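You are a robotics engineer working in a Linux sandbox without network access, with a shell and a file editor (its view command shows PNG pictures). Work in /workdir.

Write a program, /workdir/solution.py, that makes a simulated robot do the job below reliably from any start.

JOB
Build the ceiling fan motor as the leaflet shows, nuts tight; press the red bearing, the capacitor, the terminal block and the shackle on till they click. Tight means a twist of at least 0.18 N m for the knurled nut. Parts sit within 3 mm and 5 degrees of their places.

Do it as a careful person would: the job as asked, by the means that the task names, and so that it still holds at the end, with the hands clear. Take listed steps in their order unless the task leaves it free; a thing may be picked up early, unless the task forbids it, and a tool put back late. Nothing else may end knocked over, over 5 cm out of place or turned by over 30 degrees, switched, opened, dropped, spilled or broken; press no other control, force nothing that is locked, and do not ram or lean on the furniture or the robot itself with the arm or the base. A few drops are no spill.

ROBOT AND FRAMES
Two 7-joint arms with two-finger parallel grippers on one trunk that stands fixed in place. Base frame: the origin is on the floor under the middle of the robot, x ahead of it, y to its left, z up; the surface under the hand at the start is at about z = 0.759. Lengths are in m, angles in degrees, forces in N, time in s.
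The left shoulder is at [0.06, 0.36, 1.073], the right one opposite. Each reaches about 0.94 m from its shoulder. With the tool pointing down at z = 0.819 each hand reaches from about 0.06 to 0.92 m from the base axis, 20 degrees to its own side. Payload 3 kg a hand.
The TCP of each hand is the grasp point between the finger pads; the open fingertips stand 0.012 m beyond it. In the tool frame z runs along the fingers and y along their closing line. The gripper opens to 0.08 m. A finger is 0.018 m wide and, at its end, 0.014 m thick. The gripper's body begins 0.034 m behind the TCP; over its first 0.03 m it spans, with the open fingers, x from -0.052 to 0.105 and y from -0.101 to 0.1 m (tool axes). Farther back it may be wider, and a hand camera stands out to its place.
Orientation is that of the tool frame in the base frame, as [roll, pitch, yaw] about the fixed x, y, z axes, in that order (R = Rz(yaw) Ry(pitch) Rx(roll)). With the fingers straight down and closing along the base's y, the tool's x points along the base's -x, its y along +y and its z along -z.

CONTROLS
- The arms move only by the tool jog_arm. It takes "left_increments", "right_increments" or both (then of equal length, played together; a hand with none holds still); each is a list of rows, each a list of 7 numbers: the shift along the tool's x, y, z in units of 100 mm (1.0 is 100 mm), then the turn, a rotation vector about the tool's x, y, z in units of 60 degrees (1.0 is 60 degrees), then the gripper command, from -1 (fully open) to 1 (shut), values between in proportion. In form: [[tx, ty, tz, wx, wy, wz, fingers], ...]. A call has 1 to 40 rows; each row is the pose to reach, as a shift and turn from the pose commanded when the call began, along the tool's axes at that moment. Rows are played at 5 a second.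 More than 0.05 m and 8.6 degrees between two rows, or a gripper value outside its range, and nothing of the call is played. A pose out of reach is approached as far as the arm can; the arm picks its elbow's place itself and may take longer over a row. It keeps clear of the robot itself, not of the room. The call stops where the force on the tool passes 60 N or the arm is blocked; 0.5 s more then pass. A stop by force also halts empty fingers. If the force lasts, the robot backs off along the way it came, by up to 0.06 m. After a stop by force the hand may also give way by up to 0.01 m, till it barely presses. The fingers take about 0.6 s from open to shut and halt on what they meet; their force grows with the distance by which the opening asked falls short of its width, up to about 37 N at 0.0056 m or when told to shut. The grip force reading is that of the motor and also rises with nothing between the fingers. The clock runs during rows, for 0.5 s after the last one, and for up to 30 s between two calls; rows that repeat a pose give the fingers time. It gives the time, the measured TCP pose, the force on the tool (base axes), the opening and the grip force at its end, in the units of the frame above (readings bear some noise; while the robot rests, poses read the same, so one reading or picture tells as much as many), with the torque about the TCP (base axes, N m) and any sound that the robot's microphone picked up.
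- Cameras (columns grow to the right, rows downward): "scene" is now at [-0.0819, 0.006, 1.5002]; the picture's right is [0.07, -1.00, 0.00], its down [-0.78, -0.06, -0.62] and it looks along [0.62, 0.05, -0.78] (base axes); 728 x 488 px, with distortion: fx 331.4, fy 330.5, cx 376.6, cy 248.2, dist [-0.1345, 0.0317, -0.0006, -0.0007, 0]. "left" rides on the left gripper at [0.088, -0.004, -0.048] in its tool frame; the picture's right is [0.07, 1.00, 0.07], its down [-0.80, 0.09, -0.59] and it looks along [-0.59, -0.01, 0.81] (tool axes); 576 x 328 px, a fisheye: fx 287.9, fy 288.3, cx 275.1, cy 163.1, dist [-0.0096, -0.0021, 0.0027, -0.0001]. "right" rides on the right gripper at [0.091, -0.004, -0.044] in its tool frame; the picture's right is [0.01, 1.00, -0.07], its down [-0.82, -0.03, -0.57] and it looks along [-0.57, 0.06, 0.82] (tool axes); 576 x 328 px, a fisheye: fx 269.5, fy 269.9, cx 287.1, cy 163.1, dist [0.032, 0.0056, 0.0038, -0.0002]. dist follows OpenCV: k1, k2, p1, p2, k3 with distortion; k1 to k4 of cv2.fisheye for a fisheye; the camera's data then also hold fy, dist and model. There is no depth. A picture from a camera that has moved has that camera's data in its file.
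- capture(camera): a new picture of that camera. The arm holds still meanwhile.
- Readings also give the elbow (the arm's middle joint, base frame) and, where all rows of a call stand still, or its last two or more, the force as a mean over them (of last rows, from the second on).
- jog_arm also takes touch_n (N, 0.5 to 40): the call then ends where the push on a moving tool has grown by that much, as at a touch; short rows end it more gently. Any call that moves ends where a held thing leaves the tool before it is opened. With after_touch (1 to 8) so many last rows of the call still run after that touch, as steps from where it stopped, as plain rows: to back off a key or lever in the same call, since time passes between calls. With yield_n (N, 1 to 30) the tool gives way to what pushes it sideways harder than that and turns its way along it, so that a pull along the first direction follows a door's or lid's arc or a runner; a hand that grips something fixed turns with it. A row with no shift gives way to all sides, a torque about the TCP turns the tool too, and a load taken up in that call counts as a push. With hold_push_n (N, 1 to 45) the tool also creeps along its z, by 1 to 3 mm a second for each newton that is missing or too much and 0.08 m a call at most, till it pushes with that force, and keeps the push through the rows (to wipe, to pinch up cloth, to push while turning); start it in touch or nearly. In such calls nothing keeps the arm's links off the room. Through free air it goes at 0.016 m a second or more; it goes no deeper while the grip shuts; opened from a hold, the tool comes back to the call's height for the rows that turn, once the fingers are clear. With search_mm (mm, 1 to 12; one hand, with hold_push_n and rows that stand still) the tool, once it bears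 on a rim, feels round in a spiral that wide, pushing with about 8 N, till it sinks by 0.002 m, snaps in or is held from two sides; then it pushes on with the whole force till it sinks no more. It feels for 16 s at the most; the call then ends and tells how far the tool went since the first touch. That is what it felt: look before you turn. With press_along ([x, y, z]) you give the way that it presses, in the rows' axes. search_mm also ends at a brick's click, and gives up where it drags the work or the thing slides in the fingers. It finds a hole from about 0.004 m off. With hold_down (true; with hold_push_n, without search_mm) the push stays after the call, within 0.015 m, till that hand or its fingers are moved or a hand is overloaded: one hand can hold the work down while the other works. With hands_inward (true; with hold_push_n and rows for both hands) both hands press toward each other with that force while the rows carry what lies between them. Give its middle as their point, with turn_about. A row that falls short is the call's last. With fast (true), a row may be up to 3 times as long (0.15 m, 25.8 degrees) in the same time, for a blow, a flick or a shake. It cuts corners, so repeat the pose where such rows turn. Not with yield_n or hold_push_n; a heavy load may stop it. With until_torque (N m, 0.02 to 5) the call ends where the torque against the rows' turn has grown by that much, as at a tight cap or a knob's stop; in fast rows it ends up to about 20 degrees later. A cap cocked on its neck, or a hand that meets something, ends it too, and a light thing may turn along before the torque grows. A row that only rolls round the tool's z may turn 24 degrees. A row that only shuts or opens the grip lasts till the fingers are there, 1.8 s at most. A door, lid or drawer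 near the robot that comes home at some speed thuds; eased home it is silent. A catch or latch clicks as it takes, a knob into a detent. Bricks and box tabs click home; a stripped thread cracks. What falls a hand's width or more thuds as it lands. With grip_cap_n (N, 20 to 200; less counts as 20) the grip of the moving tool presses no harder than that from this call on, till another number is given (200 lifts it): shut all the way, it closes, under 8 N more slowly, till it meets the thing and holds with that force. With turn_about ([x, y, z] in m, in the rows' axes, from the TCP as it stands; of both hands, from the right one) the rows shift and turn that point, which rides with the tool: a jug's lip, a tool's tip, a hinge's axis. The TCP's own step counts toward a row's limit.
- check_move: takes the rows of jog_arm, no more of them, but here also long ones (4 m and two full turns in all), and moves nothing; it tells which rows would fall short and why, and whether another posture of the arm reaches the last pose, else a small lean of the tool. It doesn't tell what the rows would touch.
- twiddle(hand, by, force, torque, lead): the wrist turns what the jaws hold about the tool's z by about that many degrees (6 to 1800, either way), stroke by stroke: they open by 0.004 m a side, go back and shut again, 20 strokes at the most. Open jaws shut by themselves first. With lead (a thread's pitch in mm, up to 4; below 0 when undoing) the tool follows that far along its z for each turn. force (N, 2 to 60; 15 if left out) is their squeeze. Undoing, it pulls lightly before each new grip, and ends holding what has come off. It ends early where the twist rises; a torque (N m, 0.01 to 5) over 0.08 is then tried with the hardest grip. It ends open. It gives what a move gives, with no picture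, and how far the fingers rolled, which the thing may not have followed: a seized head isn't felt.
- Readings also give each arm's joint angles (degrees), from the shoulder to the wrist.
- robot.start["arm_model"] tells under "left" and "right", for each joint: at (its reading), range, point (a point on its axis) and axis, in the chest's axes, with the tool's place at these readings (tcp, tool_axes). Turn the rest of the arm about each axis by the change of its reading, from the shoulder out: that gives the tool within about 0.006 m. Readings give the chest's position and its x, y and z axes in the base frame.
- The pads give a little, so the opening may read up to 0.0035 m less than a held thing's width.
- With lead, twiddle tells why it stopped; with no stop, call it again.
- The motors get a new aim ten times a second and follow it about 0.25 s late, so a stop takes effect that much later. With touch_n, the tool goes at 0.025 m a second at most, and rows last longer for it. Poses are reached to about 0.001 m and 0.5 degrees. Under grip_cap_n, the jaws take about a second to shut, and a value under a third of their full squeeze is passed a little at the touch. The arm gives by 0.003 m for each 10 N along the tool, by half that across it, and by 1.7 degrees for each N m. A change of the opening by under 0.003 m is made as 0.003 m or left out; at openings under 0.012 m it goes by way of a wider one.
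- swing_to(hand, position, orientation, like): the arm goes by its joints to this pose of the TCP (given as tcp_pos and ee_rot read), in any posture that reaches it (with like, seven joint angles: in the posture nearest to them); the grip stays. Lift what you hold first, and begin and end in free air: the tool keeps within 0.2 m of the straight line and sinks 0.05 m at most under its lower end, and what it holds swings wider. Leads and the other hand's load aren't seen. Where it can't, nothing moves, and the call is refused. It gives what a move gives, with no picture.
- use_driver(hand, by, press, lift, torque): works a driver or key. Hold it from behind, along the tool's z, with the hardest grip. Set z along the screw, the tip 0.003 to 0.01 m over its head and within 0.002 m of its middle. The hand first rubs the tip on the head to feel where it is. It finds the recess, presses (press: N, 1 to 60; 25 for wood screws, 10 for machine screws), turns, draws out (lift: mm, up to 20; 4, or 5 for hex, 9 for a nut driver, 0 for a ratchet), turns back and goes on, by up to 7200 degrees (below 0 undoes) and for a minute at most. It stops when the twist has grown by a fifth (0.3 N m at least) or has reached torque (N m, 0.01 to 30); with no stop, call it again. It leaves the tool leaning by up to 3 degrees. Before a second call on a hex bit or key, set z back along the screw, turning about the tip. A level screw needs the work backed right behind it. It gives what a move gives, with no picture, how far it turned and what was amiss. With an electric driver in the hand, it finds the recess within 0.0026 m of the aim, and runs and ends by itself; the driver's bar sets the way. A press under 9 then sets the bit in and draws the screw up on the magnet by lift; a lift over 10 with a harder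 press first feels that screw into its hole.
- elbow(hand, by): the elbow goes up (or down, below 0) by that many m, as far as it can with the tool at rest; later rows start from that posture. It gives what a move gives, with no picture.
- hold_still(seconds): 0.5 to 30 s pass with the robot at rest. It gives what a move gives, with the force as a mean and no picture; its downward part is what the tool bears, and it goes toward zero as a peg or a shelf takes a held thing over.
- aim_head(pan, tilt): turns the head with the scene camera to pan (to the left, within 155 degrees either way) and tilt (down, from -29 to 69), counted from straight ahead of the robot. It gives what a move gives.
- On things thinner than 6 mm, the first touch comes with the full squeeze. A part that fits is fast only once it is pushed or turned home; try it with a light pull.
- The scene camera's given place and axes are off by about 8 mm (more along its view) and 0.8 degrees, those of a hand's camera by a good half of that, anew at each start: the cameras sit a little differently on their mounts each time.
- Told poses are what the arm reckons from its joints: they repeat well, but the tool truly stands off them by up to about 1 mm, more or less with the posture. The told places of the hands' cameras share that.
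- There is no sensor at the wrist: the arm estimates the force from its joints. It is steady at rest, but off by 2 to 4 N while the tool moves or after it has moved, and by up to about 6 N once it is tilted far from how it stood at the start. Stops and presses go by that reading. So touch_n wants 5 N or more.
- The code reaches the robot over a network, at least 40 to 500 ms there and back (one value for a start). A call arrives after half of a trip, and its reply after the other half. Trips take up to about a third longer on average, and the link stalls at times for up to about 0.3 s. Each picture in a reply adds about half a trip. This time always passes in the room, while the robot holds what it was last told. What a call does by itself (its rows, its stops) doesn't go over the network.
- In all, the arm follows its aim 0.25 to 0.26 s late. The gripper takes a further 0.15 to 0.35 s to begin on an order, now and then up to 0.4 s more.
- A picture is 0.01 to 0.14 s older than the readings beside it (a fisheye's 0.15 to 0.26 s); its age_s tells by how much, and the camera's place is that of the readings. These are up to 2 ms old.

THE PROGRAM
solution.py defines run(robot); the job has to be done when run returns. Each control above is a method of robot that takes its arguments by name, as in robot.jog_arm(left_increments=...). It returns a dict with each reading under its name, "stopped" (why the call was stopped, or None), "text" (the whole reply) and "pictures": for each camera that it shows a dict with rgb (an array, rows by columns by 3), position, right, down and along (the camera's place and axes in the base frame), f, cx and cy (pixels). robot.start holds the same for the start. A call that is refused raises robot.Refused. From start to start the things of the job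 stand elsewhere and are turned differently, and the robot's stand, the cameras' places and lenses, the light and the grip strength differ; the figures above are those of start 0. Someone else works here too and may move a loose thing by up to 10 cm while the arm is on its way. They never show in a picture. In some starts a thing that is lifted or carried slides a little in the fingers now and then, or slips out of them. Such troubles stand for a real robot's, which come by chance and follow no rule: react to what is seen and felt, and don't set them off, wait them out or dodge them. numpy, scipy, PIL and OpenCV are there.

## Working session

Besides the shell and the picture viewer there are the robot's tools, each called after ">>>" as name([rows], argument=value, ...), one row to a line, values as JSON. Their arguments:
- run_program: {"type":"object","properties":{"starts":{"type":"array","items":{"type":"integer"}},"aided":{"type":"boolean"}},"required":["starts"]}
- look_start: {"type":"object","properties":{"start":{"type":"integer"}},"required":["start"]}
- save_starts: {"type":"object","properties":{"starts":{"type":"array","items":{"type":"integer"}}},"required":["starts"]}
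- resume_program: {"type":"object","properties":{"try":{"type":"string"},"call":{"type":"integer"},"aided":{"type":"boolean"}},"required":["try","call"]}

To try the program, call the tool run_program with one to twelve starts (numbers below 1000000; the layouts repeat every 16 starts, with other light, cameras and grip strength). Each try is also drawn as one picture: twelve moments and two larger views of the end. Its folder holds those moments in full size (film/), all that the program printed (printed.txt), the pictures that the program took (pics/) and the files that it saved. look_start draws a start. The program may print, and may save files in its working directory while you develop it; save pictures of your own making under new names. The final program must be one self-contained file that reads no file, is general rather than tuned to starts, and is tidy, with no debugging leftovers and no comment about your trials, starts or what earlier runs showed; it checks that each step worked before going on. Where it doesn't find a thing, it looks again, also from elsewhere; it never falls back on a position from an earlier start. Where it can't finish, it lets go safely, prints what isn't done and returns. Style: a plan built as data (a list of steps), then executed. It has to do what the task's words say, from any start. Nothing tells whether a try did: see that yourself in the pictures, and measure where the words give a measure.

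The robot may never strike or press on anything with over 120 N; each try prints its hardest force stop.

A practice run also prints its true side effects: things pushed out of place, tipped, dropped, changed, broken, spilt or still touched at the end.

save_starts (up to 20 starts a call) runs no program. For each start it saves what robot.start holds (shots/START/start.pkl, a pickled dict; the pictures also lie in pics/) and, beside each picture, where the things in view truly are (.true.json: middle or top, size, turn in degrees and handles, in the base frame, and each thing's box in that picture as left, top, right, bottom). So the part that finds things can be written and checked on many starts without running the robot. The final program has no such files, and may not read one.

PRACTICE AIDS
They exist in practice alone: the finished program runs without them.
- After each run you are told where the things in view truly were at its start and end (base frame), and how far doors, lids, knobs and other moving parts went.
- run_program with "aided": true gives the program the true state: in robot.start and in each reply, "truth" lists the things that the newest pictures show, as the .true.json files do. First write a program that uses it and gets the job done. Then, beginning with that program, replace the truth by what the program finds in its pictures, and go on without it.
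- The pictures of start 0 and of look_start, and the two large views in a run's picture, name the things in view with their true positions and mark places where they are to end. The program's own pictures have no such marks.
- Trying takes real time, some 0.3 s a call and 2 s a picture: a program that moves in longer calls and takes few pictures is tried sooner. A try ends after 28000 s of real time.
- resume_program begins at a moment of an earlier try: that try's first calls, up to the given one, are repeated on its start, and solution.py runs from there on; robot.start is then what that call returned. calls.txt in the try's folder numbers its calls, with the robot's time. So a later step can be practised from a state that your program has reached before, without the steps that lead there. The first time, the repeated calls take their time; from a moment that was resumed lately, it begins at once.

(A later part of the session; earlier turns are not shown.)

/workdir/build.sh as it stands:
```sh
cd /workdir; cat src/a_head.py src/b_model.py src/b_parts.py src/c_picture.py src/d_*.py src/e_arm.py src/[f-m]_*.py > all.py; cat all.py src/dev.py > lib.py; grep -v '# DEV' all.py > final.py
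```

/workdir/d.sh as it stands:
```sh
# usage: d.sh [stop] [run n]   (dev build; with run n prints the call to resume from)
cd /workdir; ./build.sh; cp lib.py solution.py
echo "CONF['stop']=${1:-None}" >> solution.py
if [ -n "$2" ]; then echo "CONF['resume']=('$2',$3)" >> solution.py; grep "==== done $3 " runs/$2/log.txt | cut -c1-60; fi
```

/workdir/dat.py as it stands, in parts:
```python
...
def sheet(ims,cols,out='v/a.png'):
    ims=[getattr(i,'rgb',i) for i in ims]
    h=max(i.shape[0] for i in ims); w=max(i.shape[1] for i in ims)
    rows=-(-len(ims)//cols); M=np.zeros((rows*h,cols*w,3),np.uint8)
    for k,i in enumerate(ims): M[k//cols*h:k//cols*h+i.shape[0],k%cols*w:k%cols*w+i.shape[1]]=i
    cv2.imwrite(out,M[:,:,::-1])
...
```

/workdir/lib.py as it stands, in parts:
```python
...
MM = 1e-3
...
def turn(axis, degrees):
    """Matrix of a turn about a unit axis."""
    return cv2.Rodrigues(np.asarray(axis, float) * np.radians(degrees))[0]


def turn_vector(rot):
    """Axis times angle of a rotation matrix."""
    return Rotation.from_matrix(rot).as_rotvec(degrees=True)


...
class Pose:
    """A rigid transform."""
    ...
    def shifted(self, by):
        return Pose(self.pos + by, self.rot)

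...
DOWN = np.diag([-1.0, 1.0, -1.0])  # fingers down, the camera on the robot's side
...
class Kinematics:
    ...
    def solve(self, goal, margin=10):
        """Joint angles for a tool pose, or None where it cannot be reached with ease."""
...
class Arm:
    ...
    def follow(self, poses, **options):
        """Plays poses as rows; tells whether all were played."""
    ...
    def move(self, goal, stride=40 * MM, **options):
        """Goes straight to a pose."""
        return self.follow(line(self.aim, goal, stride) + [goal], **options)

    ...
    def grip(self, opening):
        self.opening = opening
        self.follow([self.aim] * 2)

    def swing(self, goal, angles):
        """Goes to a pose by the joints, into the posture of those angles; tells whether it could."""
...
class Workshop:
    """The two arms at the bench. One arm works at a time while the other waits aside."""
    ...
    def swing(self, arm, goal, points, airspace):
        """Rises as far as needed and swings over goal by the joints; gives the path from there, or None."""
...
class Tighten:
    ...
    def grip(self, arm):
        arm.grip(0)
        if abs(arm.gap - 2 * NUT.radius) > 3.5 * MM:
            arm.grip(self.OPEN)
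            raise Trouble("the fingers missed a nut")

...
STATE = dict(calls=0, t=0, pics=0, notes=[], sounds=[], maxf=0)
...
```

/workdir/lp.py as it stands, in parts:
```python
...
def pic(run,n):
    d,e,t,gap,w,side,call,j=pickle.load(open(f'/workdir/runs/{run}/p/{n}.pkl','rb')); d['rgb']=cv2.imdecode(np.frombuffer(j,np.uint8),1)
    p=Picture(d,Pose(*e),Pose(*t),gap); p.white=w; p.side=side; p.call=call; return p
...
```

```bash
cd /workdir; cat src/j_steps.py src/m_plan.py src/dev.py
```

```text
# ------------------------------------------------------------------------- the kinds of step

HARDEST_PRESS = 50  # newtons


@dataclass
class Survey:
    """Finds the bench and the parts on it."""
    name: str

    def do(self, shop):
        shop.get_bearings()
        shop.bench.search(shop.survey())
        shop.bench.add_props()


@dataclass
class Fit:
    """Puts one part in its place.

    seat: its place in the housing's frame.
    guide: the fitted part that it goes into or onto.
    lead: how far above its seat it first meets the guide, in millimetres.
    drop: from how far above its seat it may be let go, in millimetres.
    press_gap: the opening with which the fingertips can press on it, in millimetres.
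    clicks: whether it has to be pressed until it clicks.
    """
    name: str
    shape: Shape
    seat: Pose
    guide: Shape
    lead: float
    drop: float
    press_gap: float = None
    clicks: bool = False
    part: Part = None
    clicked: bool = False
    shunned: list = field(default_factory=list)

    def do(self, shop):
        self.part = self.part or self.choose_part(shop.bench)
        if not self.on_guide(shop.bench):
            self.fetch(shop)
            self.inspect(shop)
        if self.on_guide(shop.bench) and not self.is_home(shop.bench):
            self.press(shop)
            self.inspect(shop)
        if not self.is_home(shop.bench):
            raise Trouble(f"the {self.shape.name} is not home")
        self.part.seat = self.seat

    def choose_part(self, bench):
        """Of like parts, the one with the most room round it."""
        def room(part):
            others = [p for p in bench.known(without=part) if p.shape in (HOUSING, *KIT)]
            return min(np.linalg.norm(p.middle - part.middle) - p.shape.radius for p in others) if part.pose else -1

        return max((part for part in bench.parts if part.shape is self.shape and not part.seat), key=room)

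    def place(self, bench):
        """The seat in the base frame, going by where the guide was last seen."""
        guide = bench.fitted(self.guide)[0]
        pose = guide.pose @ guide.seat.inverse() @ self.seat
        return Pose(pose.apply(self.lead * MM * Z), turn(Z, pose.yaw)).at_height(bench.frame.pos[2] + self.seat.pos[2])

    def error(self, bench):
        """The part's pose in its seat's frame."""
        return self.place(bench).inverse() @ self.part.pose

    def on_guide(self, bench):
        """Whether the part is so placed that a press may bring it home."""
        if not self.part.pose or self.press_gap is None:
            return False
        error = self.error(bench)
        return np.linalg.norm(error.pos[:2]) < 2 * MM and error.tilt < 6 and error.pos[2] < (self.lead + 0.5) * MM

    def is_home(self, bench):
        return bool(self.part.pose) and self.clicked >= self.clicks and self.error(bench).near(Pose(), 2 * MM, 3.5)

    def fetch(self, shop):
        """Takes the part and puts it onto its guide, by way of the board if it has to be turned over."""
        bench, part = shop.bench, self.part
        for _ in range(3):
            pictures = shop.examine(part)
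            direct = plan_transfer(bench, shop.arms, part, [self.place(bench)], self.drop * MM, self.shunned)
            transfer = direct or self.plan_turning(shop)
            if direct and shop.motor_seen_by is not transfer.arm:
                shop.watch_motor(transfer.arm, self.place(bench).apply(self.lead * MM * Z), self.guide)
            self.shunned.append(part.pose @ transfer.grasp.tool)
            hold = Hold(shop, part, transfer)
            try:
                hold.take(pictures)
                if direct:
                    return self.insert(shop, hold, transfer.spin)
                hold.put_down(transfer.goal @ transfer.spin)
            finally:
                hold.give_back()
        raise Trouble(f"the {self.shape.name} would not come to lie right")

    def plan_turning(self, shop):
        """A transfer to a free spot that leaves the part upright, or else on its side with its top ahead."""
        spot = shop.bench.free_spot(self.part)
        for rot in (np.eye(3), turn(Y, 90) @ turn(Z, 90)):
            goals = [self.shape.lying(turn(Z, yaw) @ rot, spot) for yaw in (0, 45, -45)]
            transfer = plan_transfer(shop.bench, shop.arms, self.part, goals, 3 * MM, self.shunned)
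            if transfer:
                return transfer
        raise Trouble(f"there is no way to grip the {self.shape.name}")

    def insert(self, shop, hold, spin):
        """Brings the held part over its guide, looks once more, feels it in and lets it go."""
        bench, arm, lead, drop = shop.bench, hold.arm, self.lead * MM, self.drop * MM
        hold.carry((self.place(bench) @ spin).shifted((lead + 12 * MM) * Z))
        picture = arm.look()
        hold.check(picture)
        bench.track_motor([picture], self.guide, [solid.moved(hold.where) for solid in self.shape.body])
        seat, arm.heard = self.place(bench) @ spin, ""
        arm.settle(hold.tool_for(seat.shifted((lead + 4 * MM) * Z)))
        short = hold.lower(seat)
        if short > max(drop, lead - 1.2 * MM):
            arm.follow([arm.aim] * 2, hold_push_n=12, search_mm=4, press_along=(-arm.aim.rot[2]).tolist())
            seat = Pose(hold.where.pos, seat.rot).at_height(seat.pos[2])
            short = hold.where.pos[2] - seat.pos[2]
            log("searched", hold.where.pos - self.place(bench).pos, arm.reply["text"].splitlines()[0], arm.stopped)  # DEV
        if short > drop:
            short = hold.lower(seat, FIRM_TOUCH)
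        if short > drop + 1 * MM or not hold.firm:
            raise Trouble(f"the {self.shape.name} did not go in")
        hold.let_go()
        self.clicked = "snap" in arm.heard

    def inspect(self, shop):
        """Sees how far along its guide the part has got; counts it as lost if it is not there."""
        bench, part, seat = shop.bench, self.part, self.place(shop.bench)
        pictures = shop.views(shop.working, seat.apply(self.shape.middle), 0.13 + 0.6 * self.shape.radius, subject=part)
        blockers, ticks = bench.blockers(seat.pos, part), np.arange(-2, 3) * MM
        shifts, finds = grid(ticks, ticks, ticks).reshape(-1, 3), []
        for rise in np.arange(0, self.lead + 5, 5) * MM:
            scores = match(self.shape, seat.shifted(rise * Z), pictures, shifts, blockers)
            finds.append((scores.max(), seat.shifted(rise * Z + shifts[scores.argmax()])))
        part.pose = steady(self.shape, max(finds, key=lambda find: find[0])[1], pictures, blockers=blockers)
        score = match(self.shape, part.pose, pictures, blockers=blockers)[0]
        log("inspect", score, self.error(bench).pos, "tilt", part.pose.tilt, "yaw", self.error(bench).yaw)  # DEV
        if score < 0.7 * self.shape.least:
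            part.lose(seat.pos)
        part.seat = self.seat if part.pose and self.error(bench).near(Pose(), 3 * MM, 3) else None
        if bench.track_motor(pictures, self.shape if part.seat else None):
            shop.motor_seen_by = shop.working
        part.seat = None

    def pressing_pose(self, shop):
        """An arm and a tool pose at which the fingertips lie on top of the part when it is home."""
        bench, seat, choices = shop.bench, self.place(shop.bench), []
        relief, top = bench.relief(without=self.part), seat.apply(self.shape.height * Z)
        for arm, yaw, tilt in itertools.product(shop.arms, range(90, 450, 180 if self.shape is SHACKLE else 15), (0, 50)):
            rot = seat.rot @ turn(Z, yaw) @ turn(Y, tilt) @ DOWN
            tool = Pose(top - rot @ (-HALF_PAD * np.sign(tilt), 0, FINGERTIP), rot)
            if relief.depth(tool.apply(arm.outline(self.press_gap * MM + 6 * MM)), 3).max() < 0:
                choices.append((arm.strain(tool) + tilt + 10 * (arm is not shop.working), arm, tool))
        for _, arm, tool in sorted(choices, key=lambda choice: choice[0]):
            if within_reach(bench, arm, tool):
                return arm, tool
        raise Trouble(f"there is no room to press the {self.shape.name}")

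    def press(self, shop):
        """Presses the part down with the fingertips, harder and harder until it is home."""
        arm, tool = self.pressing_pose(shop)
        start = tool.shifted((self.error(shop.bench).pos[2] + 12 * MM) * Z)
        arm.opening, arm.heard = self.press_gap * MM, ""
        clear = max(0.0, shop.bench.relief().depth(start.apply(finger_points(0)), 3).max() + 5 * MM)
        shop.travel(arm, start.shifted(clear * Z))
        arm.settle(start.shifted(clear * Z))
        unloaded = arm.force[2]
        arm.move(tool.shifted(-3 * MM * Z), 3 * MM, touch_n=15)
        for _ in range(60):
            push, short = arm.force[2] - unloaded, arm.pose.pos[2] - tool.pos[2]
            self.clicked |= "snap" in arm.heard
            log("  press", push, short / MM, arm.heard)  # DEV
            if push > HARDEST_PRESS or (self.clicked if self.clicks else push > 15 and short < 1 * MM):
                break
            arm.move(arm.aim.shifted(-1.5 * MM * Z))
        arm.move(start, 5 * MM)


@dataclass
class Tighten:
    """Runs the nuts down crosswise, so that the cover stays level, and then turns each one tight.

    run: how far the nuts have to go down, in millimetres, at one turn for each.
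    twist: the torque at which a nut counts as tight, in newton metres.
    """
    name: str
    run: float
    twist: float
    turned: dict = field(default_factory=dict)

    STROKE, OPEN = 100, 34 * MM

    def do(self, shop):
        nuts = shop.bench.fitted(NUT)
        for goal, nut in itertools.product((360 * self.run - 290, 360 * self.run), nuts):
            if self.turned.setdefault(nut, 0) < goal:
                self.run_down(shop, nut, goal)
        for nut in 2 * nuts:
            self.turn_tight(shop, nut)

    def tool_on(self, shop, nut, angle):
        """The tool's pose on a nut, that many degrees into a stroke, with the camera facing the shaft."""
        stud = shop.bench.housing.pose @ nut.seat
        sunk = min((self.turned[nut] + max(angle, 0)) / 360, self.run) * MM
        rot = turn(Z, heading(shop.bench.housing.pose.pos - stud.pos) + self.STROKE / 2 - angle) @ DOWN
        return Pose(stud.pos + (22.5 * MM - sunk) * Z, rot)

    def reach_round(self, shop, nut):
        """Brings open fingers round a nut; gives the arm."""
        tool = self.tool_on(shop, nut, 0)
        arm = shop.arm_for(tool.pos)
        arm.opening = self.OPEN
        shop.travel(arm, tool.shifted(45 * MM * Z))
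        if not shop.bench.track_motor([arm.look()]):
            shop.watch_motor(arm, tool.pos)
            raise Trouble("the motor has moved")
        tool = self.tool_on(shop, nut, 0)
        arm.move(tool.shifted(18 * MM * Z), 15 * MM)
        if not arm.move(tool, 4 * MM, touch_n=LIGHT_TOUCH):
            raise Trouble("the fingers do not get round a nut")
        arm.settle(tool)
        return arm

    def sweep(self, shop, arm, nut, angles):
        if not arm.follow([self.tool_on(shop, nut, angle) for angle in angles]):
            arm.grip(self.OPEN)
            raise Trouble(f"turning a nut was stopped ({arm.stopped})")

    def grip(self, arm):
        arm.grip(0)
        if abs(arm.gap - 2 * NUT.radius) > 3.5 * MM:
            arm.grip(self.OPEN)
            raise Trouble("the fingers missed a nut")

    def go_back(self, shop, arm, nut, angle):
        """Opens after a stroke and turns back to its start."""
        arm.grip(self.OPEN)
        self.turned[nut] += angle
        arm.follow(line(arm.aim, self.tool_on(shop, nut, 0), 10 * MM, swing=20))

    def run_down(self, shop, nut, goal):
        arm = self.reach_round(shop, nut)
        while self.turned[nut] < goal:
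            self.grip(arm)
            self.sweep(shop, arm, nut, range(20, self.STROKE + 1, 20))
            tz = arm.torque[2]  # DEV
            self.go_back(shop, arm, nut, self.STROKE)
        log("run down", self.turned[nut], tz)  # DEV

    def turn_tight(self, shop, nut):
        """Turns a nut in short steps until it resists with the twist asked."""
        arm = self.reach_round(shop, nut)
        for _ in range(8):
            self.sweep(shop, arm, nut, [10])
            idle = arm.torque[2]
            self.grip(arm)
            tz = []  # DEV
            for angle in range(18, self.STROKE + 1, 8):
                self.sweep(shop, arm, nut, [angle])
                tz.append(round(float(arm.torque[2] - idle), 2))  # DEV
                if arm.torque[2] - idle > self.twist:
                    log("tight", self.turned[nut] + angle - 10, idle, tz, arm.heard)  # DEV
                    return self.go_back(shop, arm, nut, angle - 10)
            log("  loose", idle, tz)  # DEV
            self.go_back(shop, arm, nut, angle - 10)
        raise Trouble("a nut does not get tight")


# ------------------------------------------------------------------------- the plan

def seat_at(z, xy=(0, 0), yaw=0):
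    """A place in the housing's frame, given in millimetres."""
    return Pose(np.array([*xy, z]) * MM, turn(Z, yaw))


def make_plan():
    """The leaflet's steps, in its order."""
    return [
        Survey("find the parts"),
        Fit("press in the red bearing", RED_BEARING, seat_at(-23.7), HOUSING, 4.5, 2.5, press_gap=0, clicks=True),
        Fit("lay in the rotor ring", ROTOR, seat_at(-7), HOUSING, 7, 6),
        Fit("stand the stator in the bearing", STATOR, seat_at(-23.4), RED_BEARING, 9.7, 3),
        Fit("slide on the brass spacer", SPACER, seat_at(7), STATOR, 89, 60, press_gap=18),
        Fit("slide on the blue bearing", BLUE_BEARING, seat_at(18), STATOR, 78, 60, press_gap=18),
        Fit("put on the upper cover", COVER, seat_at(2), STATOR, 94, 32),
        *(Fit(f"put on washer {k + 1}", WASHER, seat_at(8, stud), HOUSING, 16.5, 12, press_gap=10)
          for k, stud in enumerate(STUDS)),
        *(Fit(f"put on nut {k + 1}", NUT, seat_at(15.8, stud), HOUSING, 8.7, 4) for k, stud in enumerate(STUDS)),
        Tighten("tighten the nuts", run=5.8, twist=0.3),
        Fit("slide on the collar", COLLAR, seat_at(40), STATOR, 56, 35, press_gap=18),
        Fit("slide on the carrier", CARRIER, seat_at(54, yaw=-90), STATOR, 42, 20, press_gap=18),
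        Fit("press on the terminal block", BLOCK, seat_at(58, (0, 37.4), -90), CARRIER, 6, 3.5, press_gap=0, clicks=True),
        Fit("press on the capacitor", CAPACITOR, seat_at(58, (0, -35.3)), CARRIER, 6.2, 3.5, press_gap=0, clicks=True),
        Fit("press on the shackle", SHACKLE, seat_at(78, yaw=-90), STATOR, 18, 12, press_gap=12, clicks=True),
    ]


def attempt(step, shop, tries=6):
    """Does a step, trying again after a failure; tells whether it is done."""
    for _ in range(tries):
        try:
            step.do(shop)
            return True
        except (Trouble, shop.robot.Refused) as trouble:
            print(f"{step.name}: {trouble}")
            log_trouble(step, trouble)  # DEV
    return False


def clear_hands(shop):
    """Opens both hands and moves them aside."""
    for arm in sorted(shop.arms, key=lambda arm: arm is not shop.working):
        try:
            arm.grip(max(arm.opening, arm.gap + 7 * MM))
            shop.park(arm)
        except (Trouble, shop.robot.Refused) as trouble:
            print(f"The {arm.side} hand could not be parked: {trouble}")


def run(robot):
    shop, plan = Workshop(robot), make_plan()
    shop, plan = restore(shop, plan)  # DEV
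    while plan and attempt(plan[0], shop):
        plan.pop(0)
        checkpoint(shop, plan)  # DEV
    clear_hands(shop)
    print("Not done: " + "; ".join(step.name for step in plan) if plan else "The motor is built.")
    summary(shop)  # DEV


import os, pickle, time, sys, io, traceback
FINDS = {}
STATE = dict(calls=0, t=0, pics=0, notes=[], sounds=[], maxf=0)
CONF = dict(resume=None, stop=None)
def log(*a):
    def f(v):
        if isinstance(v, np.ndarray): return "(" + " ".join("%.1f" % x for x in v.ravel() * 1000) + ")"
        if isinstance(v, (float, np.floating)): return "%.2f" % v
        return str(v)
    line = "%4d %4.0f p%d " % (STATE["calls"], STATE["t"], STATE["pics"]) + " ".join(f(v) for v in a)
    if a[0] in ("SLID", "searched", "missing", "check_move", "motor not seen", "NOTE"): STATE["notes"].append(str(STATE["calls"]) + ":" + " ".join(f(v) for v in a)[:40])
    if os.getcwd() != "/workdir":
        with open("log.txt", "a") as o: o.write(line + "\n")
    elif os.environ.get("V"): print(line)
def log_reply(arm):
    r = arm.reply; STATE["t"] = r["t"]; STATE["maxf"] = max(STATE["maxf"], np.linalg.norm(arm.force))
    h = [l for l in r["text"].splitlines() if "heard" in l]
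    if h: STATE["sounds"].append("%d:%s" % (STATE["calls"], h[0][7:30])); log("  ~", h)
    if arm.stopped and "touch" not in arm.stopped: log("  stopped", arm.stopped, arm.pose.pos, arm.force * MM)
def log_picture(arm, picture, data):
    STATE["pics"] += 1
    os.makedirs("p", exist_ok=True)
    d = {k: v for k, v in data.items() if k != "rgb"}
    pickle.dump((d, (arm.mount_error.pos, arm.mount_error.rot), (arm.pose.pos, arm.pose.rot), arm.gap, picture.white, arm.side, STATE["calls"], cv2.imencode(".jpg", picture.rgb, [1, 97, cv2.IMWRITE_JPEG_SAMPLING_FACTOR, 0x111111])[1].tobytes()), open("p/%d.pkl" % STATE["pics"], "wb"))
def log_trouble(step, trouble):
    log("TROUBLE", step.name, trouble, [f.name for f in traceback.extract_tb(trouble.__traceback__)])
SHAPES = {s.name: s for s in (HOUSING, *KIT, *PROPS.values())}
CLASSES = {k: v for k, v in list(globals().items()) if isinstance(v, type) and v.__module__ == Pose.__module__}
class P_(pickle.Pickler):
    def persistent_id(self, o):
        if isinstance(o, Shape): return ("s", o.name)
        if isinstance(o, type) and CLASSES.get(o.__name__) is o: return ("c", o.__name__)
        if o is STATE.get("robot", 0): return ("r", 0)
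class U_(pickle.Unpickler):
    def persistent_load(self, i): return SHAPES[i[1]] if i[0] == "s" else CLASSES[i[1]] if i[0] == "c" else STATE.get("robot")
def checkpoint(shop, plan):
    n = len(make_plan()) - len(plan)
    log("==== done", n, make_plan()[n - 1].name, "q", [a.angles.round().astype(int).tolist() for a in shop.arms])
    with open("ck%d.pkl" % n, "wb") as o: P_(o).dump((shop, STATE["calls"]))
    if CONF["stop"] == n: del plan[:]
def restore(shop, plan):
    if CONF["resume"]:
        name, n = CONF["resume"]
        shop, calls = U_(open("/workdir/runs/%s/ck%d.pkl" % (name, n), "rb")).load()
        STATE["calls"] += calls
        for a in shop.arms: a._read(STATE["robot"].start)
        return shop, plan[n:]
    return shop, plan
def summary(shop):
    log("END", [(p.shape.name, (p.middle * 1000).round(1).tolist()) for p in shop.bench.fitted()][:1])
    print("sounds", *STATE["sounds"], "| notes", STATE["notes"][:12], "| maxF %.0f pics %d cpu %.0f" % (STATE["maxf"], STATE["pics"], time.process_time()))
class Counting:
    def __init__(self, robot): self._r = robot
    def __getattr__(self, k):
        v = getattr(self._r, k)
        if k in ("start", "Refused"): return v
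        def call(*a, **kw):
            STATE["calls"] += 1
            return v(*a, **kw)
        return call
_run = run
def run(robot):
    STATE["robot"] = Counting(robot)
    _run(STATE["robot"])
```

```bash
cd /workdir; cat lp.py ed.py; ls runs | tail -30
```

```text
from dat import *
def pic(run,n):
    d,e,t,gap,w,side,call,j=pickle.load(open(f'/workdir/runs/{run}/p/{n}.pkl','rb')); d['rgb']=cv2.imdecode(np.frombuffer(j,np.uint8),1)
    p=Picture(d,Pose(*e),Pose(*t),gap); p.white=w; p.side=side; p.call=call; return p
def ck(run,n): return U_(open(f'/workdir/runs/{run}/ck{n}.pkl','rb')).load()[0]
def sub(f,a,b):
    f='/workdir/src/'+f+'.py'; s=open(f).read(); assert s.count(a)==1,(f,a,s.count(a)); open(f,'w').write(s.replace(a,b,1))
def cut(f,a,b,new):
    f='/workdir/src/'+f+'.py'; s=open(f).read(); assert s.count(a)==1,(f,a,s.count(a)); i=s.index(a); j=s.index(b,i+1) if b else len(s); open(f,'w').write(s[:i]+new+s[j:])
006_start12
006_start13
006_start14
006_start15
006_start4
006_start5
006_start6
006_start7
006_start8
006_start9
007_start0
008_start0
009_start0
010_start0
011_start0
012_start0
013_start0
014_start0
015_start0
016_start0
017_start0
018_start0
019_start0
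021_start0
022_start0
023_start0
024_start0
025_start0
026_start0
027_start0
```

```bash
cd /workdir; ./d.sh 16 027_start0 7
```

```text
 461  772 p97 ==== done 7 put on the upper cover q [[-4, -7,
```

>>> resume_program(try="027_start0", call=461)

```text
start 0: the program ran to its end; ended at 1616 s after 522 calls; force stops 0; side effects: none; picture: runs/028_start0/film.png
truly, at the start (base frame, m): rotor ring middle [0.569, -0.259, 0.776], turned -96.0 degrees; rewound stator middle [0.555, -0.429, 0.828], turned -96.0 degrees; brass spacer middle [0.443, -0.31, 0.773], turned -96.0 degrees; blue sealed bearing middle [0.449, -0.255, 0.773], turned -96.0 degrees; upper motor cover middle [0.51, 0.423, 0.787], turned -36.0 degrees; red fibre washer middle [0.567, 0.161, 0.777], turned 171.0 degrees; red fibre washer middle [0.557, 0.118, 0.777], turned -160.0 degrees; red fibre washer middle [0.52, 0.168, 0.777], turned 171.0 degrees; red fibre washer middle [0.51, 0.12, 0.777], turned -15.0 degrees; black nylon collar middle [0.357, -0.503, 0.771], turned -64.0 degrees; capacitor carrier middle [0.377, -0.243, 0.786], turned -96.0 degrees; red sealed bearing middle [0.455, -0.195, 0.773], turned -96.0 degrees; knurled nut middle [0.409, 0.229, 0.779], turned 176.0 degrees; knurled nut middle [0.355, 0.126, 0.779], turned 67.0 degrees; knurled nut middle [0.367, 0.192, 0.779], turned -47.0 degrees; knurled nut middle [0.368, 0.151, 0.779], turned -144.0 degrees
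truly, at the end (base frame, m): rewound stator middle [0.473, -0.035, 0.847], turned -99.0 degrees; upper motor cover middle [0.474, -0.035, 0.831], turned -94.0 degrees; red fibre washer middle [0.567, 0.16, 0.777], turned 171.0 degrees; red fibre washer middle [0.556, 0.118, 0.777], turned -160.0 degrees; red fibre washer middle [0.533, -0.105, 0.819], turned 148.0 degrees; red fibre washer middle [0.413, 0.035, 0.819], turned -9.0 degrees; black nylon collar middle [0.357, -0.503, 0.771], turned -64.0 degrees; capacitor carrier middle [0.377, -0.243, 0.786], turned -96.0 degrees; knurled nut middle [0.409, 0.229, 0.779], turned 176.0 degrees; knurled nut middle [0.355, 0.125, 0.779], turned 67.0 degrees; knurled nut middle [0.367, 0.192, 0.779], turned -47.0 degrees; knurled nut middle [0.368, 0.151, 0.779], turned -144.0 degrees; can capacitor middle [0.422, -0.363, 0.782], turned -41.0 degrees; terminal block middle [0.459, -0.405, 0.777], turned -152.0 degrees; hanging shackle middle [0.446, -0.47, 0.78], turned -156.0 degrees; wound stator middle [0.744, 0.308, 0.9], turned 126.0 degrees
truly, parts that move: left emergency stop head turns from 0 (shut) to 45 (open) degrees: -0 at the start, -0 to -0 on the way, -0 at the end; right pause button slides from 0 (shut) to 4 (open) mm: -0 at the start, -0 to -0 on the way, -0 at the end
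put on washer 1: the washer is not home
put on washer 1: the washer is not home
put on washer 1: the fingers missed the washer
put on washer 2: the washer did not go in
put on washer 2: the washer is not where it seemed to be
put on washer 2: the washer is not where it seemed to be
put on washer 2: the washer is not where it seemed to be
put on washer 2: there is no way to grip the washer
put on washer 2: there is no way to grip the washer
Not done: put on washer 2; put on washer 3; put on washer 4; put on nut 1; put on nut 2; put on nut 3; put on nut 4; tighten the nuts; slide on the collar; slide on the carrier; press on the terminal block; press on the capacitor; press on the shackle
sounds | notes ['531:SLID', '537:searched (-1.6 1.4 -0.2) t: 898.6 stoppe', '621:searched (-6.7 1.0 6.1) t: 1050.2 None', '629:NOTE swing off (-10.1 -0.1 10.0 0.0 0.3 ', '632:NOTE swing off (16.0 -0.0 -16.0 -0.1 0.1', '785:NOTE swing off (-13.8 -0.1 14.2 0.1 0.9 ', '819:NOTE swing off (21.4 -0.0 -21.5 -0.0 0.2', '836:NOTE swing off (-8.3 -0.0 8.4 0.1 -0.6 -', '914:NOTE swing off (13.9 -0.2 -13.8 0.2 -0.3'] | maxF 19 pics 134 cpu 54
```

```bash
cd /workdir; grep -v "swing off" runs/028_start0/log.txt | cut -c1-190 | head -90
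```

```text
 470  784 p4 examine washer 0.64 (520.5 168.0 777.1) tilt 0.00 yaw -1.49 change (0.3 -0.3 0.0)
 470  784 p4 plan washer left cost 12.76 pitch 15.00 open 35.00 yaws -11.49 -35.82 tilts 15.00 15.00 4077
 473  790 p5 hover 0.70 (-0.0 0.2 0.0) -0.04 (-0.1 0.2 0.0)
 482  804 p5 gripped True 16.90 18.00 (-0.3 -0.6 0.4)
 483  804 p6 in hand 0.44 (-1.5 0.0 0.9) -0.43
 487  811 p7 in hand 0.63 (-0.2 0.0 0.2) 0.73
 487  811 p7 unmoved 0.64
 487  811 p7 motor 0.34 (476.4 -36.2 810.1) moved (0.7 -0.2 0.0) 0.04
 487  811 p7   guide lower housing (-0.6 1.0 0.0) -0.58
 492  820 p7 lower 7 (0.5 -0.5 3.0) F (0.6 -0.3 3.8) 
 502  835 p9 inspect 0.41 (1.4 -1.6 1.4) tilt 18.90 yaw -0.24
 502  835 p9 motor 0.45 (476.1 -36.3 810.1) moved (0.2 -1.0 0.0) 0.61
 502  835 p9 TROUBLE put on washer 1 the washer is not home ['attempt', 'do']
 511  850 p11 examine washer 0.50 (534.3 -107.2 818.9) tilt 0.00 yaw -6.10 change (-0.1 1.4 -1.4)
 511  850 p11 plan washer right cost 66.70 pitch 0.00 open 25.00 yaws -236.10 -235.75 tilts 0.00 0.00 100
 517  859 p13 motor 0.49 (476.1 -36.3 810.1) moved (-0.0 0.0 0.0) 0.07
 517  859 p13   guide lower housing (-0.5 -0.3 0.0) 0.07
 520  866 p14 hover 0.42 (-0.1 -0.1 0.0) 0.08 (-0.1 0.0 0.0)
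 525  879 p14   stopped stopped in row 28 (right hand): the force on the tool changed by as much as was asked; the commanded pose now lies on the row's line, as far along as the tool got (53
 526  880 p14 gripped True 15.50 18.00 (0.4 -0.2 -0.6)
 527  880 p15 in hand 0.03 (0.6 0.0 -0.3) -3.30
 531  884 p16 in hand 0.60 (-1.7 0.0 -0.0) 1.17
 531  884 p16 unmoved 0.36
 531  884 p16 SLID
 531  884 p16 motor 0.40 (476.0 -36.1 810.1) moved (0.4 0.5 0.0) -0.06
 531  884 p16   guide lower housing (-0.4 -0.4 0.0) 0.30
 536  892 p16   stopped stopped in row 5 (right hand): the force on the tool changed by as much as was asked; the commanded pose now lies on the row's line, as far along as the tool got (536
 536  892 p16 lower 7 (0.8 -0.4 17.2) F (-1.2 -0.5 2.2) 
 537  899 p16   stopped stopped in row 2 (right hand): it sank and bears again, or is held from two sides; the commanded pose is now the measured one (534.4 -108.6 830.8) (-0.3 -0.5 4.0)
 537  899 p16 searched (-1.6 1.4 -0.2) t: 898.6 stopped in row 2 (right hand): it sank and bears again, or is held from two sides; the commanded pose is now the measured one
 547  914 p18 inspect 0.53 (-0.4 -0.1 -0.3) tilt 0.00 yaw -2.99
 547  914 p18 motor 0.48 (475.9 -36.5 810.1) moved (0.3 -0.0 0.0) -0.03
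 547  914 p18   guide washer (-0.3 0.1 0.0) -0.72
 553  926 p18   press 4.60 -0.07 
 554  927 p18   press 9.60 -0.17 
 555  928 p18   press 11.30 -0.47 
 556  930 p18   press 16.70 -0.57 
 565  943 p20 inspect 0.44 (-0.3 -1.2 2.2) tilt 10.50 yaw 0.49
 565  943 p20 motor 0.49 (475.9 -36.5 810.1) moved (-0.0 -0.1 0.0) -0.06
 565  943 p20 TROUBLE put on washer 1 the washer is not home ['attempt', 'do']
 571  952 p22 examine washer 0.50 (533.5 -108.5 820.6) tilt 0.00 yaw -6.42 change (-0.4 0.0 -0.7)
 571  952 p22 plan washer right cost 72.67 pitch 0.00 open 25.00 yaws -236.42 -235.46 tilts 0.00 0.00 100
 574  958 p23 hover 0.24 (0.3 0.2 0.0) -1.02 (0.1 0.5 0.0)
 579  970 p23 gripped False 24.80 18.00 (0.4 0.5 -2.2)
 581  973 p23 TROUBLE put on washer 1 the fingers missed the washer ['attempt', 'do', 'fetch', 'take']
 581  973 p23 ==== done 8 put on washer 1 q [[27, 18, 1, 130, -1, 31, -94], [-1, 0, -5, 128, 0, 52, -5]]
 591  989 p25 examine washer 0.66 (510.0 120.6 777.1) tilt 0.00 yaw -1.67 change (0.3 0.4 0.0)
 591  989 p25 plan washer left cost 15.06 pitch 8.00 open 35.00 yaws -21.67 -35.46 tilts 8.00 8.00 1316
 598 1000 p27 motor 0.53 (475.9 -36.2 810.1) moved (0.0 0.3 0.0) -0.05
 598 1000 p27   guide lower housing (-0.2 -0.2 0.0) -0.00
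 601 1006 p28 hover 0.62 (0.1 -0.0 0.0) -1.30 (0.2 -0.0 0.0)
 610 1019 p28 gripped True 16.60 18.00 (-0.2 0.6 -0.3)
 611 1019 p29 in hand 0.54 (-2.2 0.0 0.3) 2.91
 615 1024 p30 in hand 0.60 (-3.1 0.0 0.9) 2.02
 615 1024 p30 unmoved 0.61
 615 1024 p30 motor 0.59 (476.1 -36.2 810.1) moved (0.4 0.3 0.0) -0.02
 615 1024 p30   guide lower housing (-0.3 -0.2 0.0) -0.19
 620 1032 p30   stopped stopped in row 4 (left hand): the force on the tool changed by as much as was asked; the commanded pose now lies on the row's line, as far along as the tool got (418.
 620 1032 p30 lower 7 (-0.0 0.2 17.0) F (2.0 0.1 -0.1) 
 621 1050 p30 searched (-6.7 1.0 6.1) t: 1050.2 None
 621 1050 p30 TROUBLE put on washer 2 the washer did not go in ['attempt', 'do', 'fetch', 'insert']
 677 1130 p47 found washer (684.3 490.3 812.3) tilt 35.76 [0.42, 0.41, 0.55, 0.32, 0.15, 0.25, 0.16, 0.13, 0.18]
 684 1145 p49 examine washer 0.09 (684.5 489.7 812.8) tilt 27.69 yaw -6.55 change (0.2 -0.6 0.5)
 684 1145 p49 found washer (530.7 -310.6 761.7) tilt 19.87 [0.78, 0.74, 0.73, 0.73, 0.53]
 692 1157 p51 examine washer 0.01 (525.2 -317.3 771.8) tilt 26.54 yaw 2.59 change (-5.5 -6.7 10.1)
 701 1171 p54 found washer (387.0 183.9 768.9) tilt 21.20 [0.01, 0.1, 0.12, 0.29, 0.0]
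 710 1186 p56 examine washer 0.04 (389.4 183.8 771.7) tilt 16.16 yaw -0.01 change (2.4 -0.1 2.8)
 710 1186 p56 TROUBLE put on washer 2 the washer is not where it seemed to be ['attempt', 'do', 'fetch', 'examine']
 765 1264 p73 found washer (721.2 520.1 804.1) tilt 26.42 [0.55, 0.56, 0.58, 0.23, 0.27, 0.28, 0.16, 0.25, 0.67]
 772 1280 p75 examine washer 0.21 (716.1 509.6 765.0) tilt 28.24 yaw 2.72 change (-5.0 -10.4 -39.1)
 781 1295 p78 found washer (300.4 -205.5 757.6) tilt 12.74 [0.0, 0.63, 0.51, 0.59, 0.6]
 791 1312 p80 examine washer 0.04 (290.1 -202.5 778.0) tilt 29.16 yaw 0.37 change (-10.3 3.0 20.4)
 800 1326 p83 found washer (409.5 123.0 765.9) tilt 28.25 [0.5, 0.0, 0.0, 0.0, 0.05]
 809 1346 p85 examine washer 0.03 (418.0 111.6 766.5) tilt 16.72 yaw 1.90 change (8.5 -11.4 0.6)
 809 1346 p85 TROUBLE put on washer 2 the washer is not where it seemed to be ['attempt', 'do', 'fetch', 'examine']
 818 1364 p88 found washer (450.2 -235.1 774.0) tilt 27.73 [0.37, 0.51, 0.16, 0.29, 0.05]
 826 1378 p90 examine washer 0.01 (442.9 -222.1 780.8) tilt 16.33 yaw -2.06 change (-7.3 13.0 6.8)
 879 1449 p107 found washer (684.8 490.7 812.4) tilt 31.55 [0.56, 0.44, 0.44, 0.26, 0.15, 0.2, 0.17, 0.21, 0.23]
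 886 1464 p109 examine washer 0.09 (686.7 491.4 810.2) tilt 19.25 yaw -2.66 change (1.9 0.7 -2.2)
 886 1464 p109 found washer (658.0 -106.6 763.0) tilt 14.70 [0.81, 0.7, 0.66, 0.73, 0.71]
 894 1478 p111 examine washer 0.06 (659.1 -101.8 763.6) tilt 32.39 yaw -8.02 change (1.1 4.8 0.6)
 894 1478 p111 found washer (555.8 135.8 767.0) tilt 0.00 [0.28, 0.28, 0.42, 0.07, 0.04]
 894 1478 p111 TROUBLE put on washer 2 the washer is not where it seemed to be ['attempt', 'do', 'fetch', 'examine']
 904 1498 p113 examine washer 0.18 (566.0 151.7 763.4) tilt 18.71 yaw -0.44 change (10.2 15.9 -3.6)
 959 1577 p130 found washer (567.1 160.0 776.8) tilt 0.00 [0.53, 0.58, 0.58, 0.28, 0.2, 0.17, 0.21, 0.25, 0.16]
 966 1589 p132 examine washer 0.67 (567.2 159.6 777.1) tilt 0.00 yaw -1.85 change (0.1 -0.3 0.2)
 966 1589 p132 TROUBLE put on washer 2 there is no way to grip the washer ['attempt', 'do', 'fetch', 'plan_turning']
 974 1602 p134 examine washer 0.65 (567.4 159.4 777.1) tilt 0.00 yaw -1.26 change (0.2 -0.2 0.0)
 974 1602 p134 TROUBLE put on washer 2 there is no way to grip the washer ['attempt', 'do', 'fetch', 'plan_turning']
 983 1616 p134 END [('lower housing', [475.8, -36.4, 822.3])]
```

```bash
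cd /workdir; cat dat.py | head -60; cat t12.py
```

```text
import pickle,numpy as np,cv2
from lib import *
def load(s):
    d=pickle.load(open(f'data/s{s}.pkl','rb')); P=[]
    for p in d['pics']:
        q=Picture(p['data'],Pose(*d['err'][p['side']]),Pose(*p['tool']),p['gap']); q.tag=p['tag']; q.side=p['side']; P.append(q)
    for side in ('left','right'):
        w=np.median([p.finger_tint for p in P if p.side==side],0)
        for p in P:
            if p.side==side: p.white=np.float32(w)
    return P,Pose(*pickle.load(open('data/B.pkl','rb'))[s]),list(d['truth'].values())
class V:
    def __init__(s,p,pt,half,n,gain=1):
        o=p.pose.pos; a=np.array(pt)-o; d=np.linalg.norm(a); a/=d
        r=unit(np.cross(a,Z)) if a[2]>-0.97 else unit(np.cross(a,X)); dn=np.cross(a,r); s.f=n/2*d/half; s.c=n/2-.5; s.pose=Pose(o,np.c_[r,dn,a])
        u,v=np.meshgrid(np.arange(n),np.arange(n))
        uv=p.project(o+a+((u-s.c)/s.f)[...,None]*r+((v-s.c)/s.f)[...,None]*dn).astype(np.float32)
        s.rgb=cv2.remap(p.rgb,uv[...,0],uv[...,1],cv2.INTER_CUBIC)
        if gain!=1: s.rgb=np.uint8(255*(s.rgb/255.)**(1/gain))
    def px(s,P):
        c=s.pose.local(P).reshape(-1,3); return c[:,:2]/c[:,2:]*s.f+s.c
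    def draw(s,P,col=(0,255,0)):
        for u in s.px(P):
            i,j=np.int32(np.round(u))
            if 0<=i<s.rgb.shape[1] and 0<=j<s.rgb.shape[0]: s.rgb[j,i]=col
        return s
    def text(s,t):
        for k,l in enumerate(t.split('\n')): cv2.putText(s.rgb,l,(2,11+12*k),0,0.38,(255,255,0),1)
        return s
def sheet(ims,cols,out='v/a.png'):
    ims=[getattr(i,'rgb',i) for i in ims]
    h=max(i.shape[0] for i in ims); w=max(i.shape[1] for i in ims)
    rows=-(-len(ims)//cols); M=np.zeros((rows*h,cols*w,3),np.uint8)
    for k,i in enumerate(ims): M[k//cols*h:k//cols*h+i.shape[0],k%cols*w:k%cols*w+i.shape[1]]=i
    cv2.imwrite(out,M[:,:,::-1])
def ortho(p,B,x0,x1,y0,y1,z,res):
    A,C=np.meshgrid(np.arange(x1,x0,-res),np.arange(y1,y0,-res),indexing='ij')
    uv=p.project(B.apply(np.stack([A,C,A*0+z],-1))).astype(np.float32)
    return cv2.remap(p.rgb,uv[...,0],uv[...,1],cv2.INTER_CUBIC)
from t4 import *
import sys
res={**pickle.load(open('v0.pkl','rb')),**pickle.load(open('v1.pkl','rb'))}
ims=[]
for spec in sys.argv[2:]:
    s,nm,*rng=spec.split(':'); s=int(s); P,B,T=load(s); W=[p for p in P if p.tag=='wide']; b=Bench(B)
    for p,(n,pose) in zip(b.parts,res[s]):
        p.pose=None if n.startswith(nm) else pose
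        if n.startswith(nm): sh=p.shape
    b.parts=[p for p in b.parts if p.pose or p.shape is sh]
    b.search(W); f=sorted(FINDS[sh.name],key=lambda f:-f[0]); a,c=map(int,rng) if rng else (0,2)
    for sc,pose in f[a:c]:
        m=pose.apply(sh.middle); p=closest_views(W,m)
        if not p: continue
        n=len(p); p=p[0]
        ims.append(V(p,m,max(.03,sh.height*.9),180,1.3).draw(pose.apply(sh.seen_from(pose.local(p.pose.pos))[0][:,:3])).text('%d %.2f n%d\n%s'%(s,sc,n,(B.local(m)/MM).round().astype(int))))
sheet(ims,int(sys.argv[1]))
```

```bash
cd /workdir; cat > pv.py <<'E'
# pv.py run cols n1 n2 ...   whole pictures
from lp import *
import sys
sheet([cv2.putText(pic(sys.argv[1],int(n)).rgb.copy(),n,(5,20),0,.6,(255,255,0),1) for n in sys.argv[3:]],int(sys.argv[2]))
E
python pv.py 028_start0 3 6 7 8 9 29 30 19 20 49
```

```text
(no output)
```

View /workdir/v/a.png

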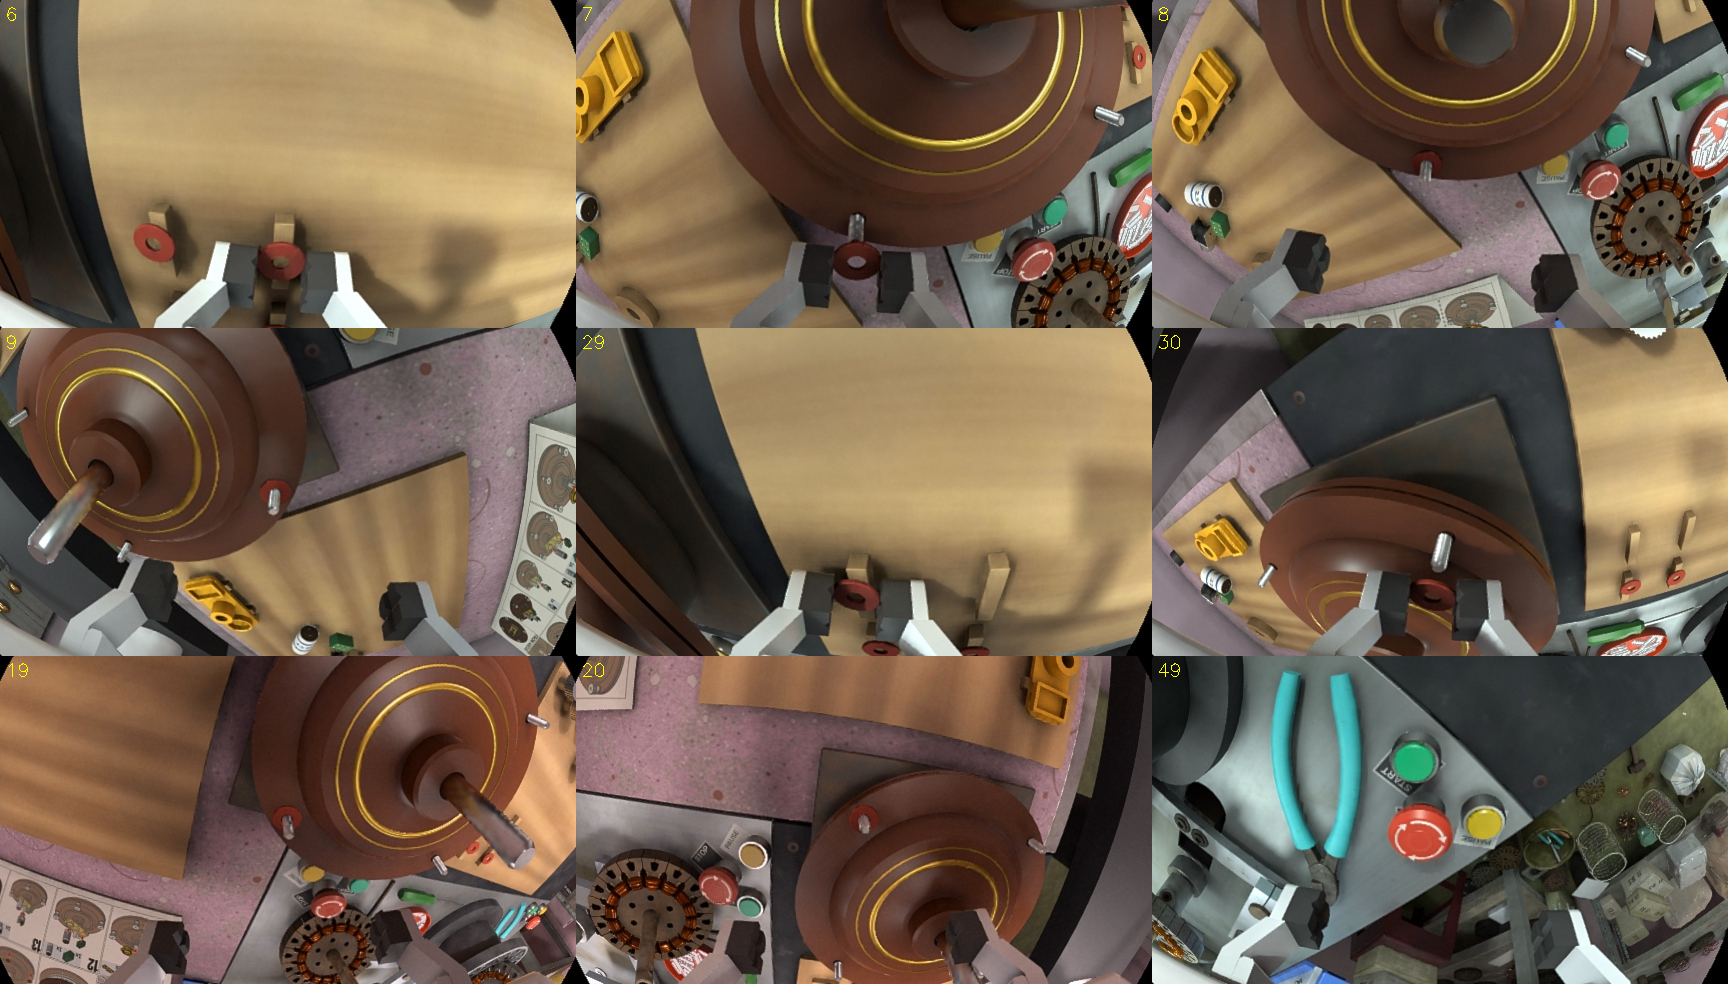

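```bash
cd /workdir; cat x.sh; ls exp; cat > exp/e30.py <<'E'
def run(robot):
    STATE["robot"]=robot
    shop=Workshop(robot); a=shop.arms[1]
    g=Pose((0.52,0.2,0.93),turn(Z,-20)@turn(Y,15)@DOWN)
    a.swing(g,a.kinematics.solve(g)); out=[]
    def rep(t,g): 
        out.append("%s %s %s"%(t,((a.pose.pos-g.pos)/MM).round(1),turn_vector(a.pose.rot@g.rot.T).round(2)))
    rep("swing",g); a.aim=g
    for k in range(3): a.follow([g]); rep("hold",g)
    g0=g
    for ax in (X,Y,Z):
        for s in (.3,.6,.9,1.2,.9,.6,.3,0,-.3,0):
            g=g0.shifted(ax*s*MM); a.follow([g]); rep("step %s"%s,g)
    g=g0.shifted(-.03*Z); a.move(g,3*MM,touch_n=7); rep("guard",g)
    for k in range(2): a.follow([g]); rep("hold",g)
    a.grip(0); rep("grip",g)
    a.grip(.03); rep("open",g)
    g=g0; a.move(g,10*MM); rep("up",g)
    g=g0.shifted(-.03*Z); a.move(g,3*MM); rep("down",g)
    for k in range(4):
        a.aim=a.pose; a.move(g); rep("settle",g)
    a.grip(0); rep("grip",g)
    open("o.txt","w").write("\n".join(out))
E
./build.sh; cat lib.py exp/e30.py > solution.py
```

```text
cd /workdir; ./build.sh; cat lib.py exp/common.py exp/$1.py > solution.py
common.py
e1.py
e10.py
e11.py
e12.py
e13.py
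e14.py
e2.py
e3.py
e4.py
e5.py
e6.py
e7.py
e8.py
e9.py
```

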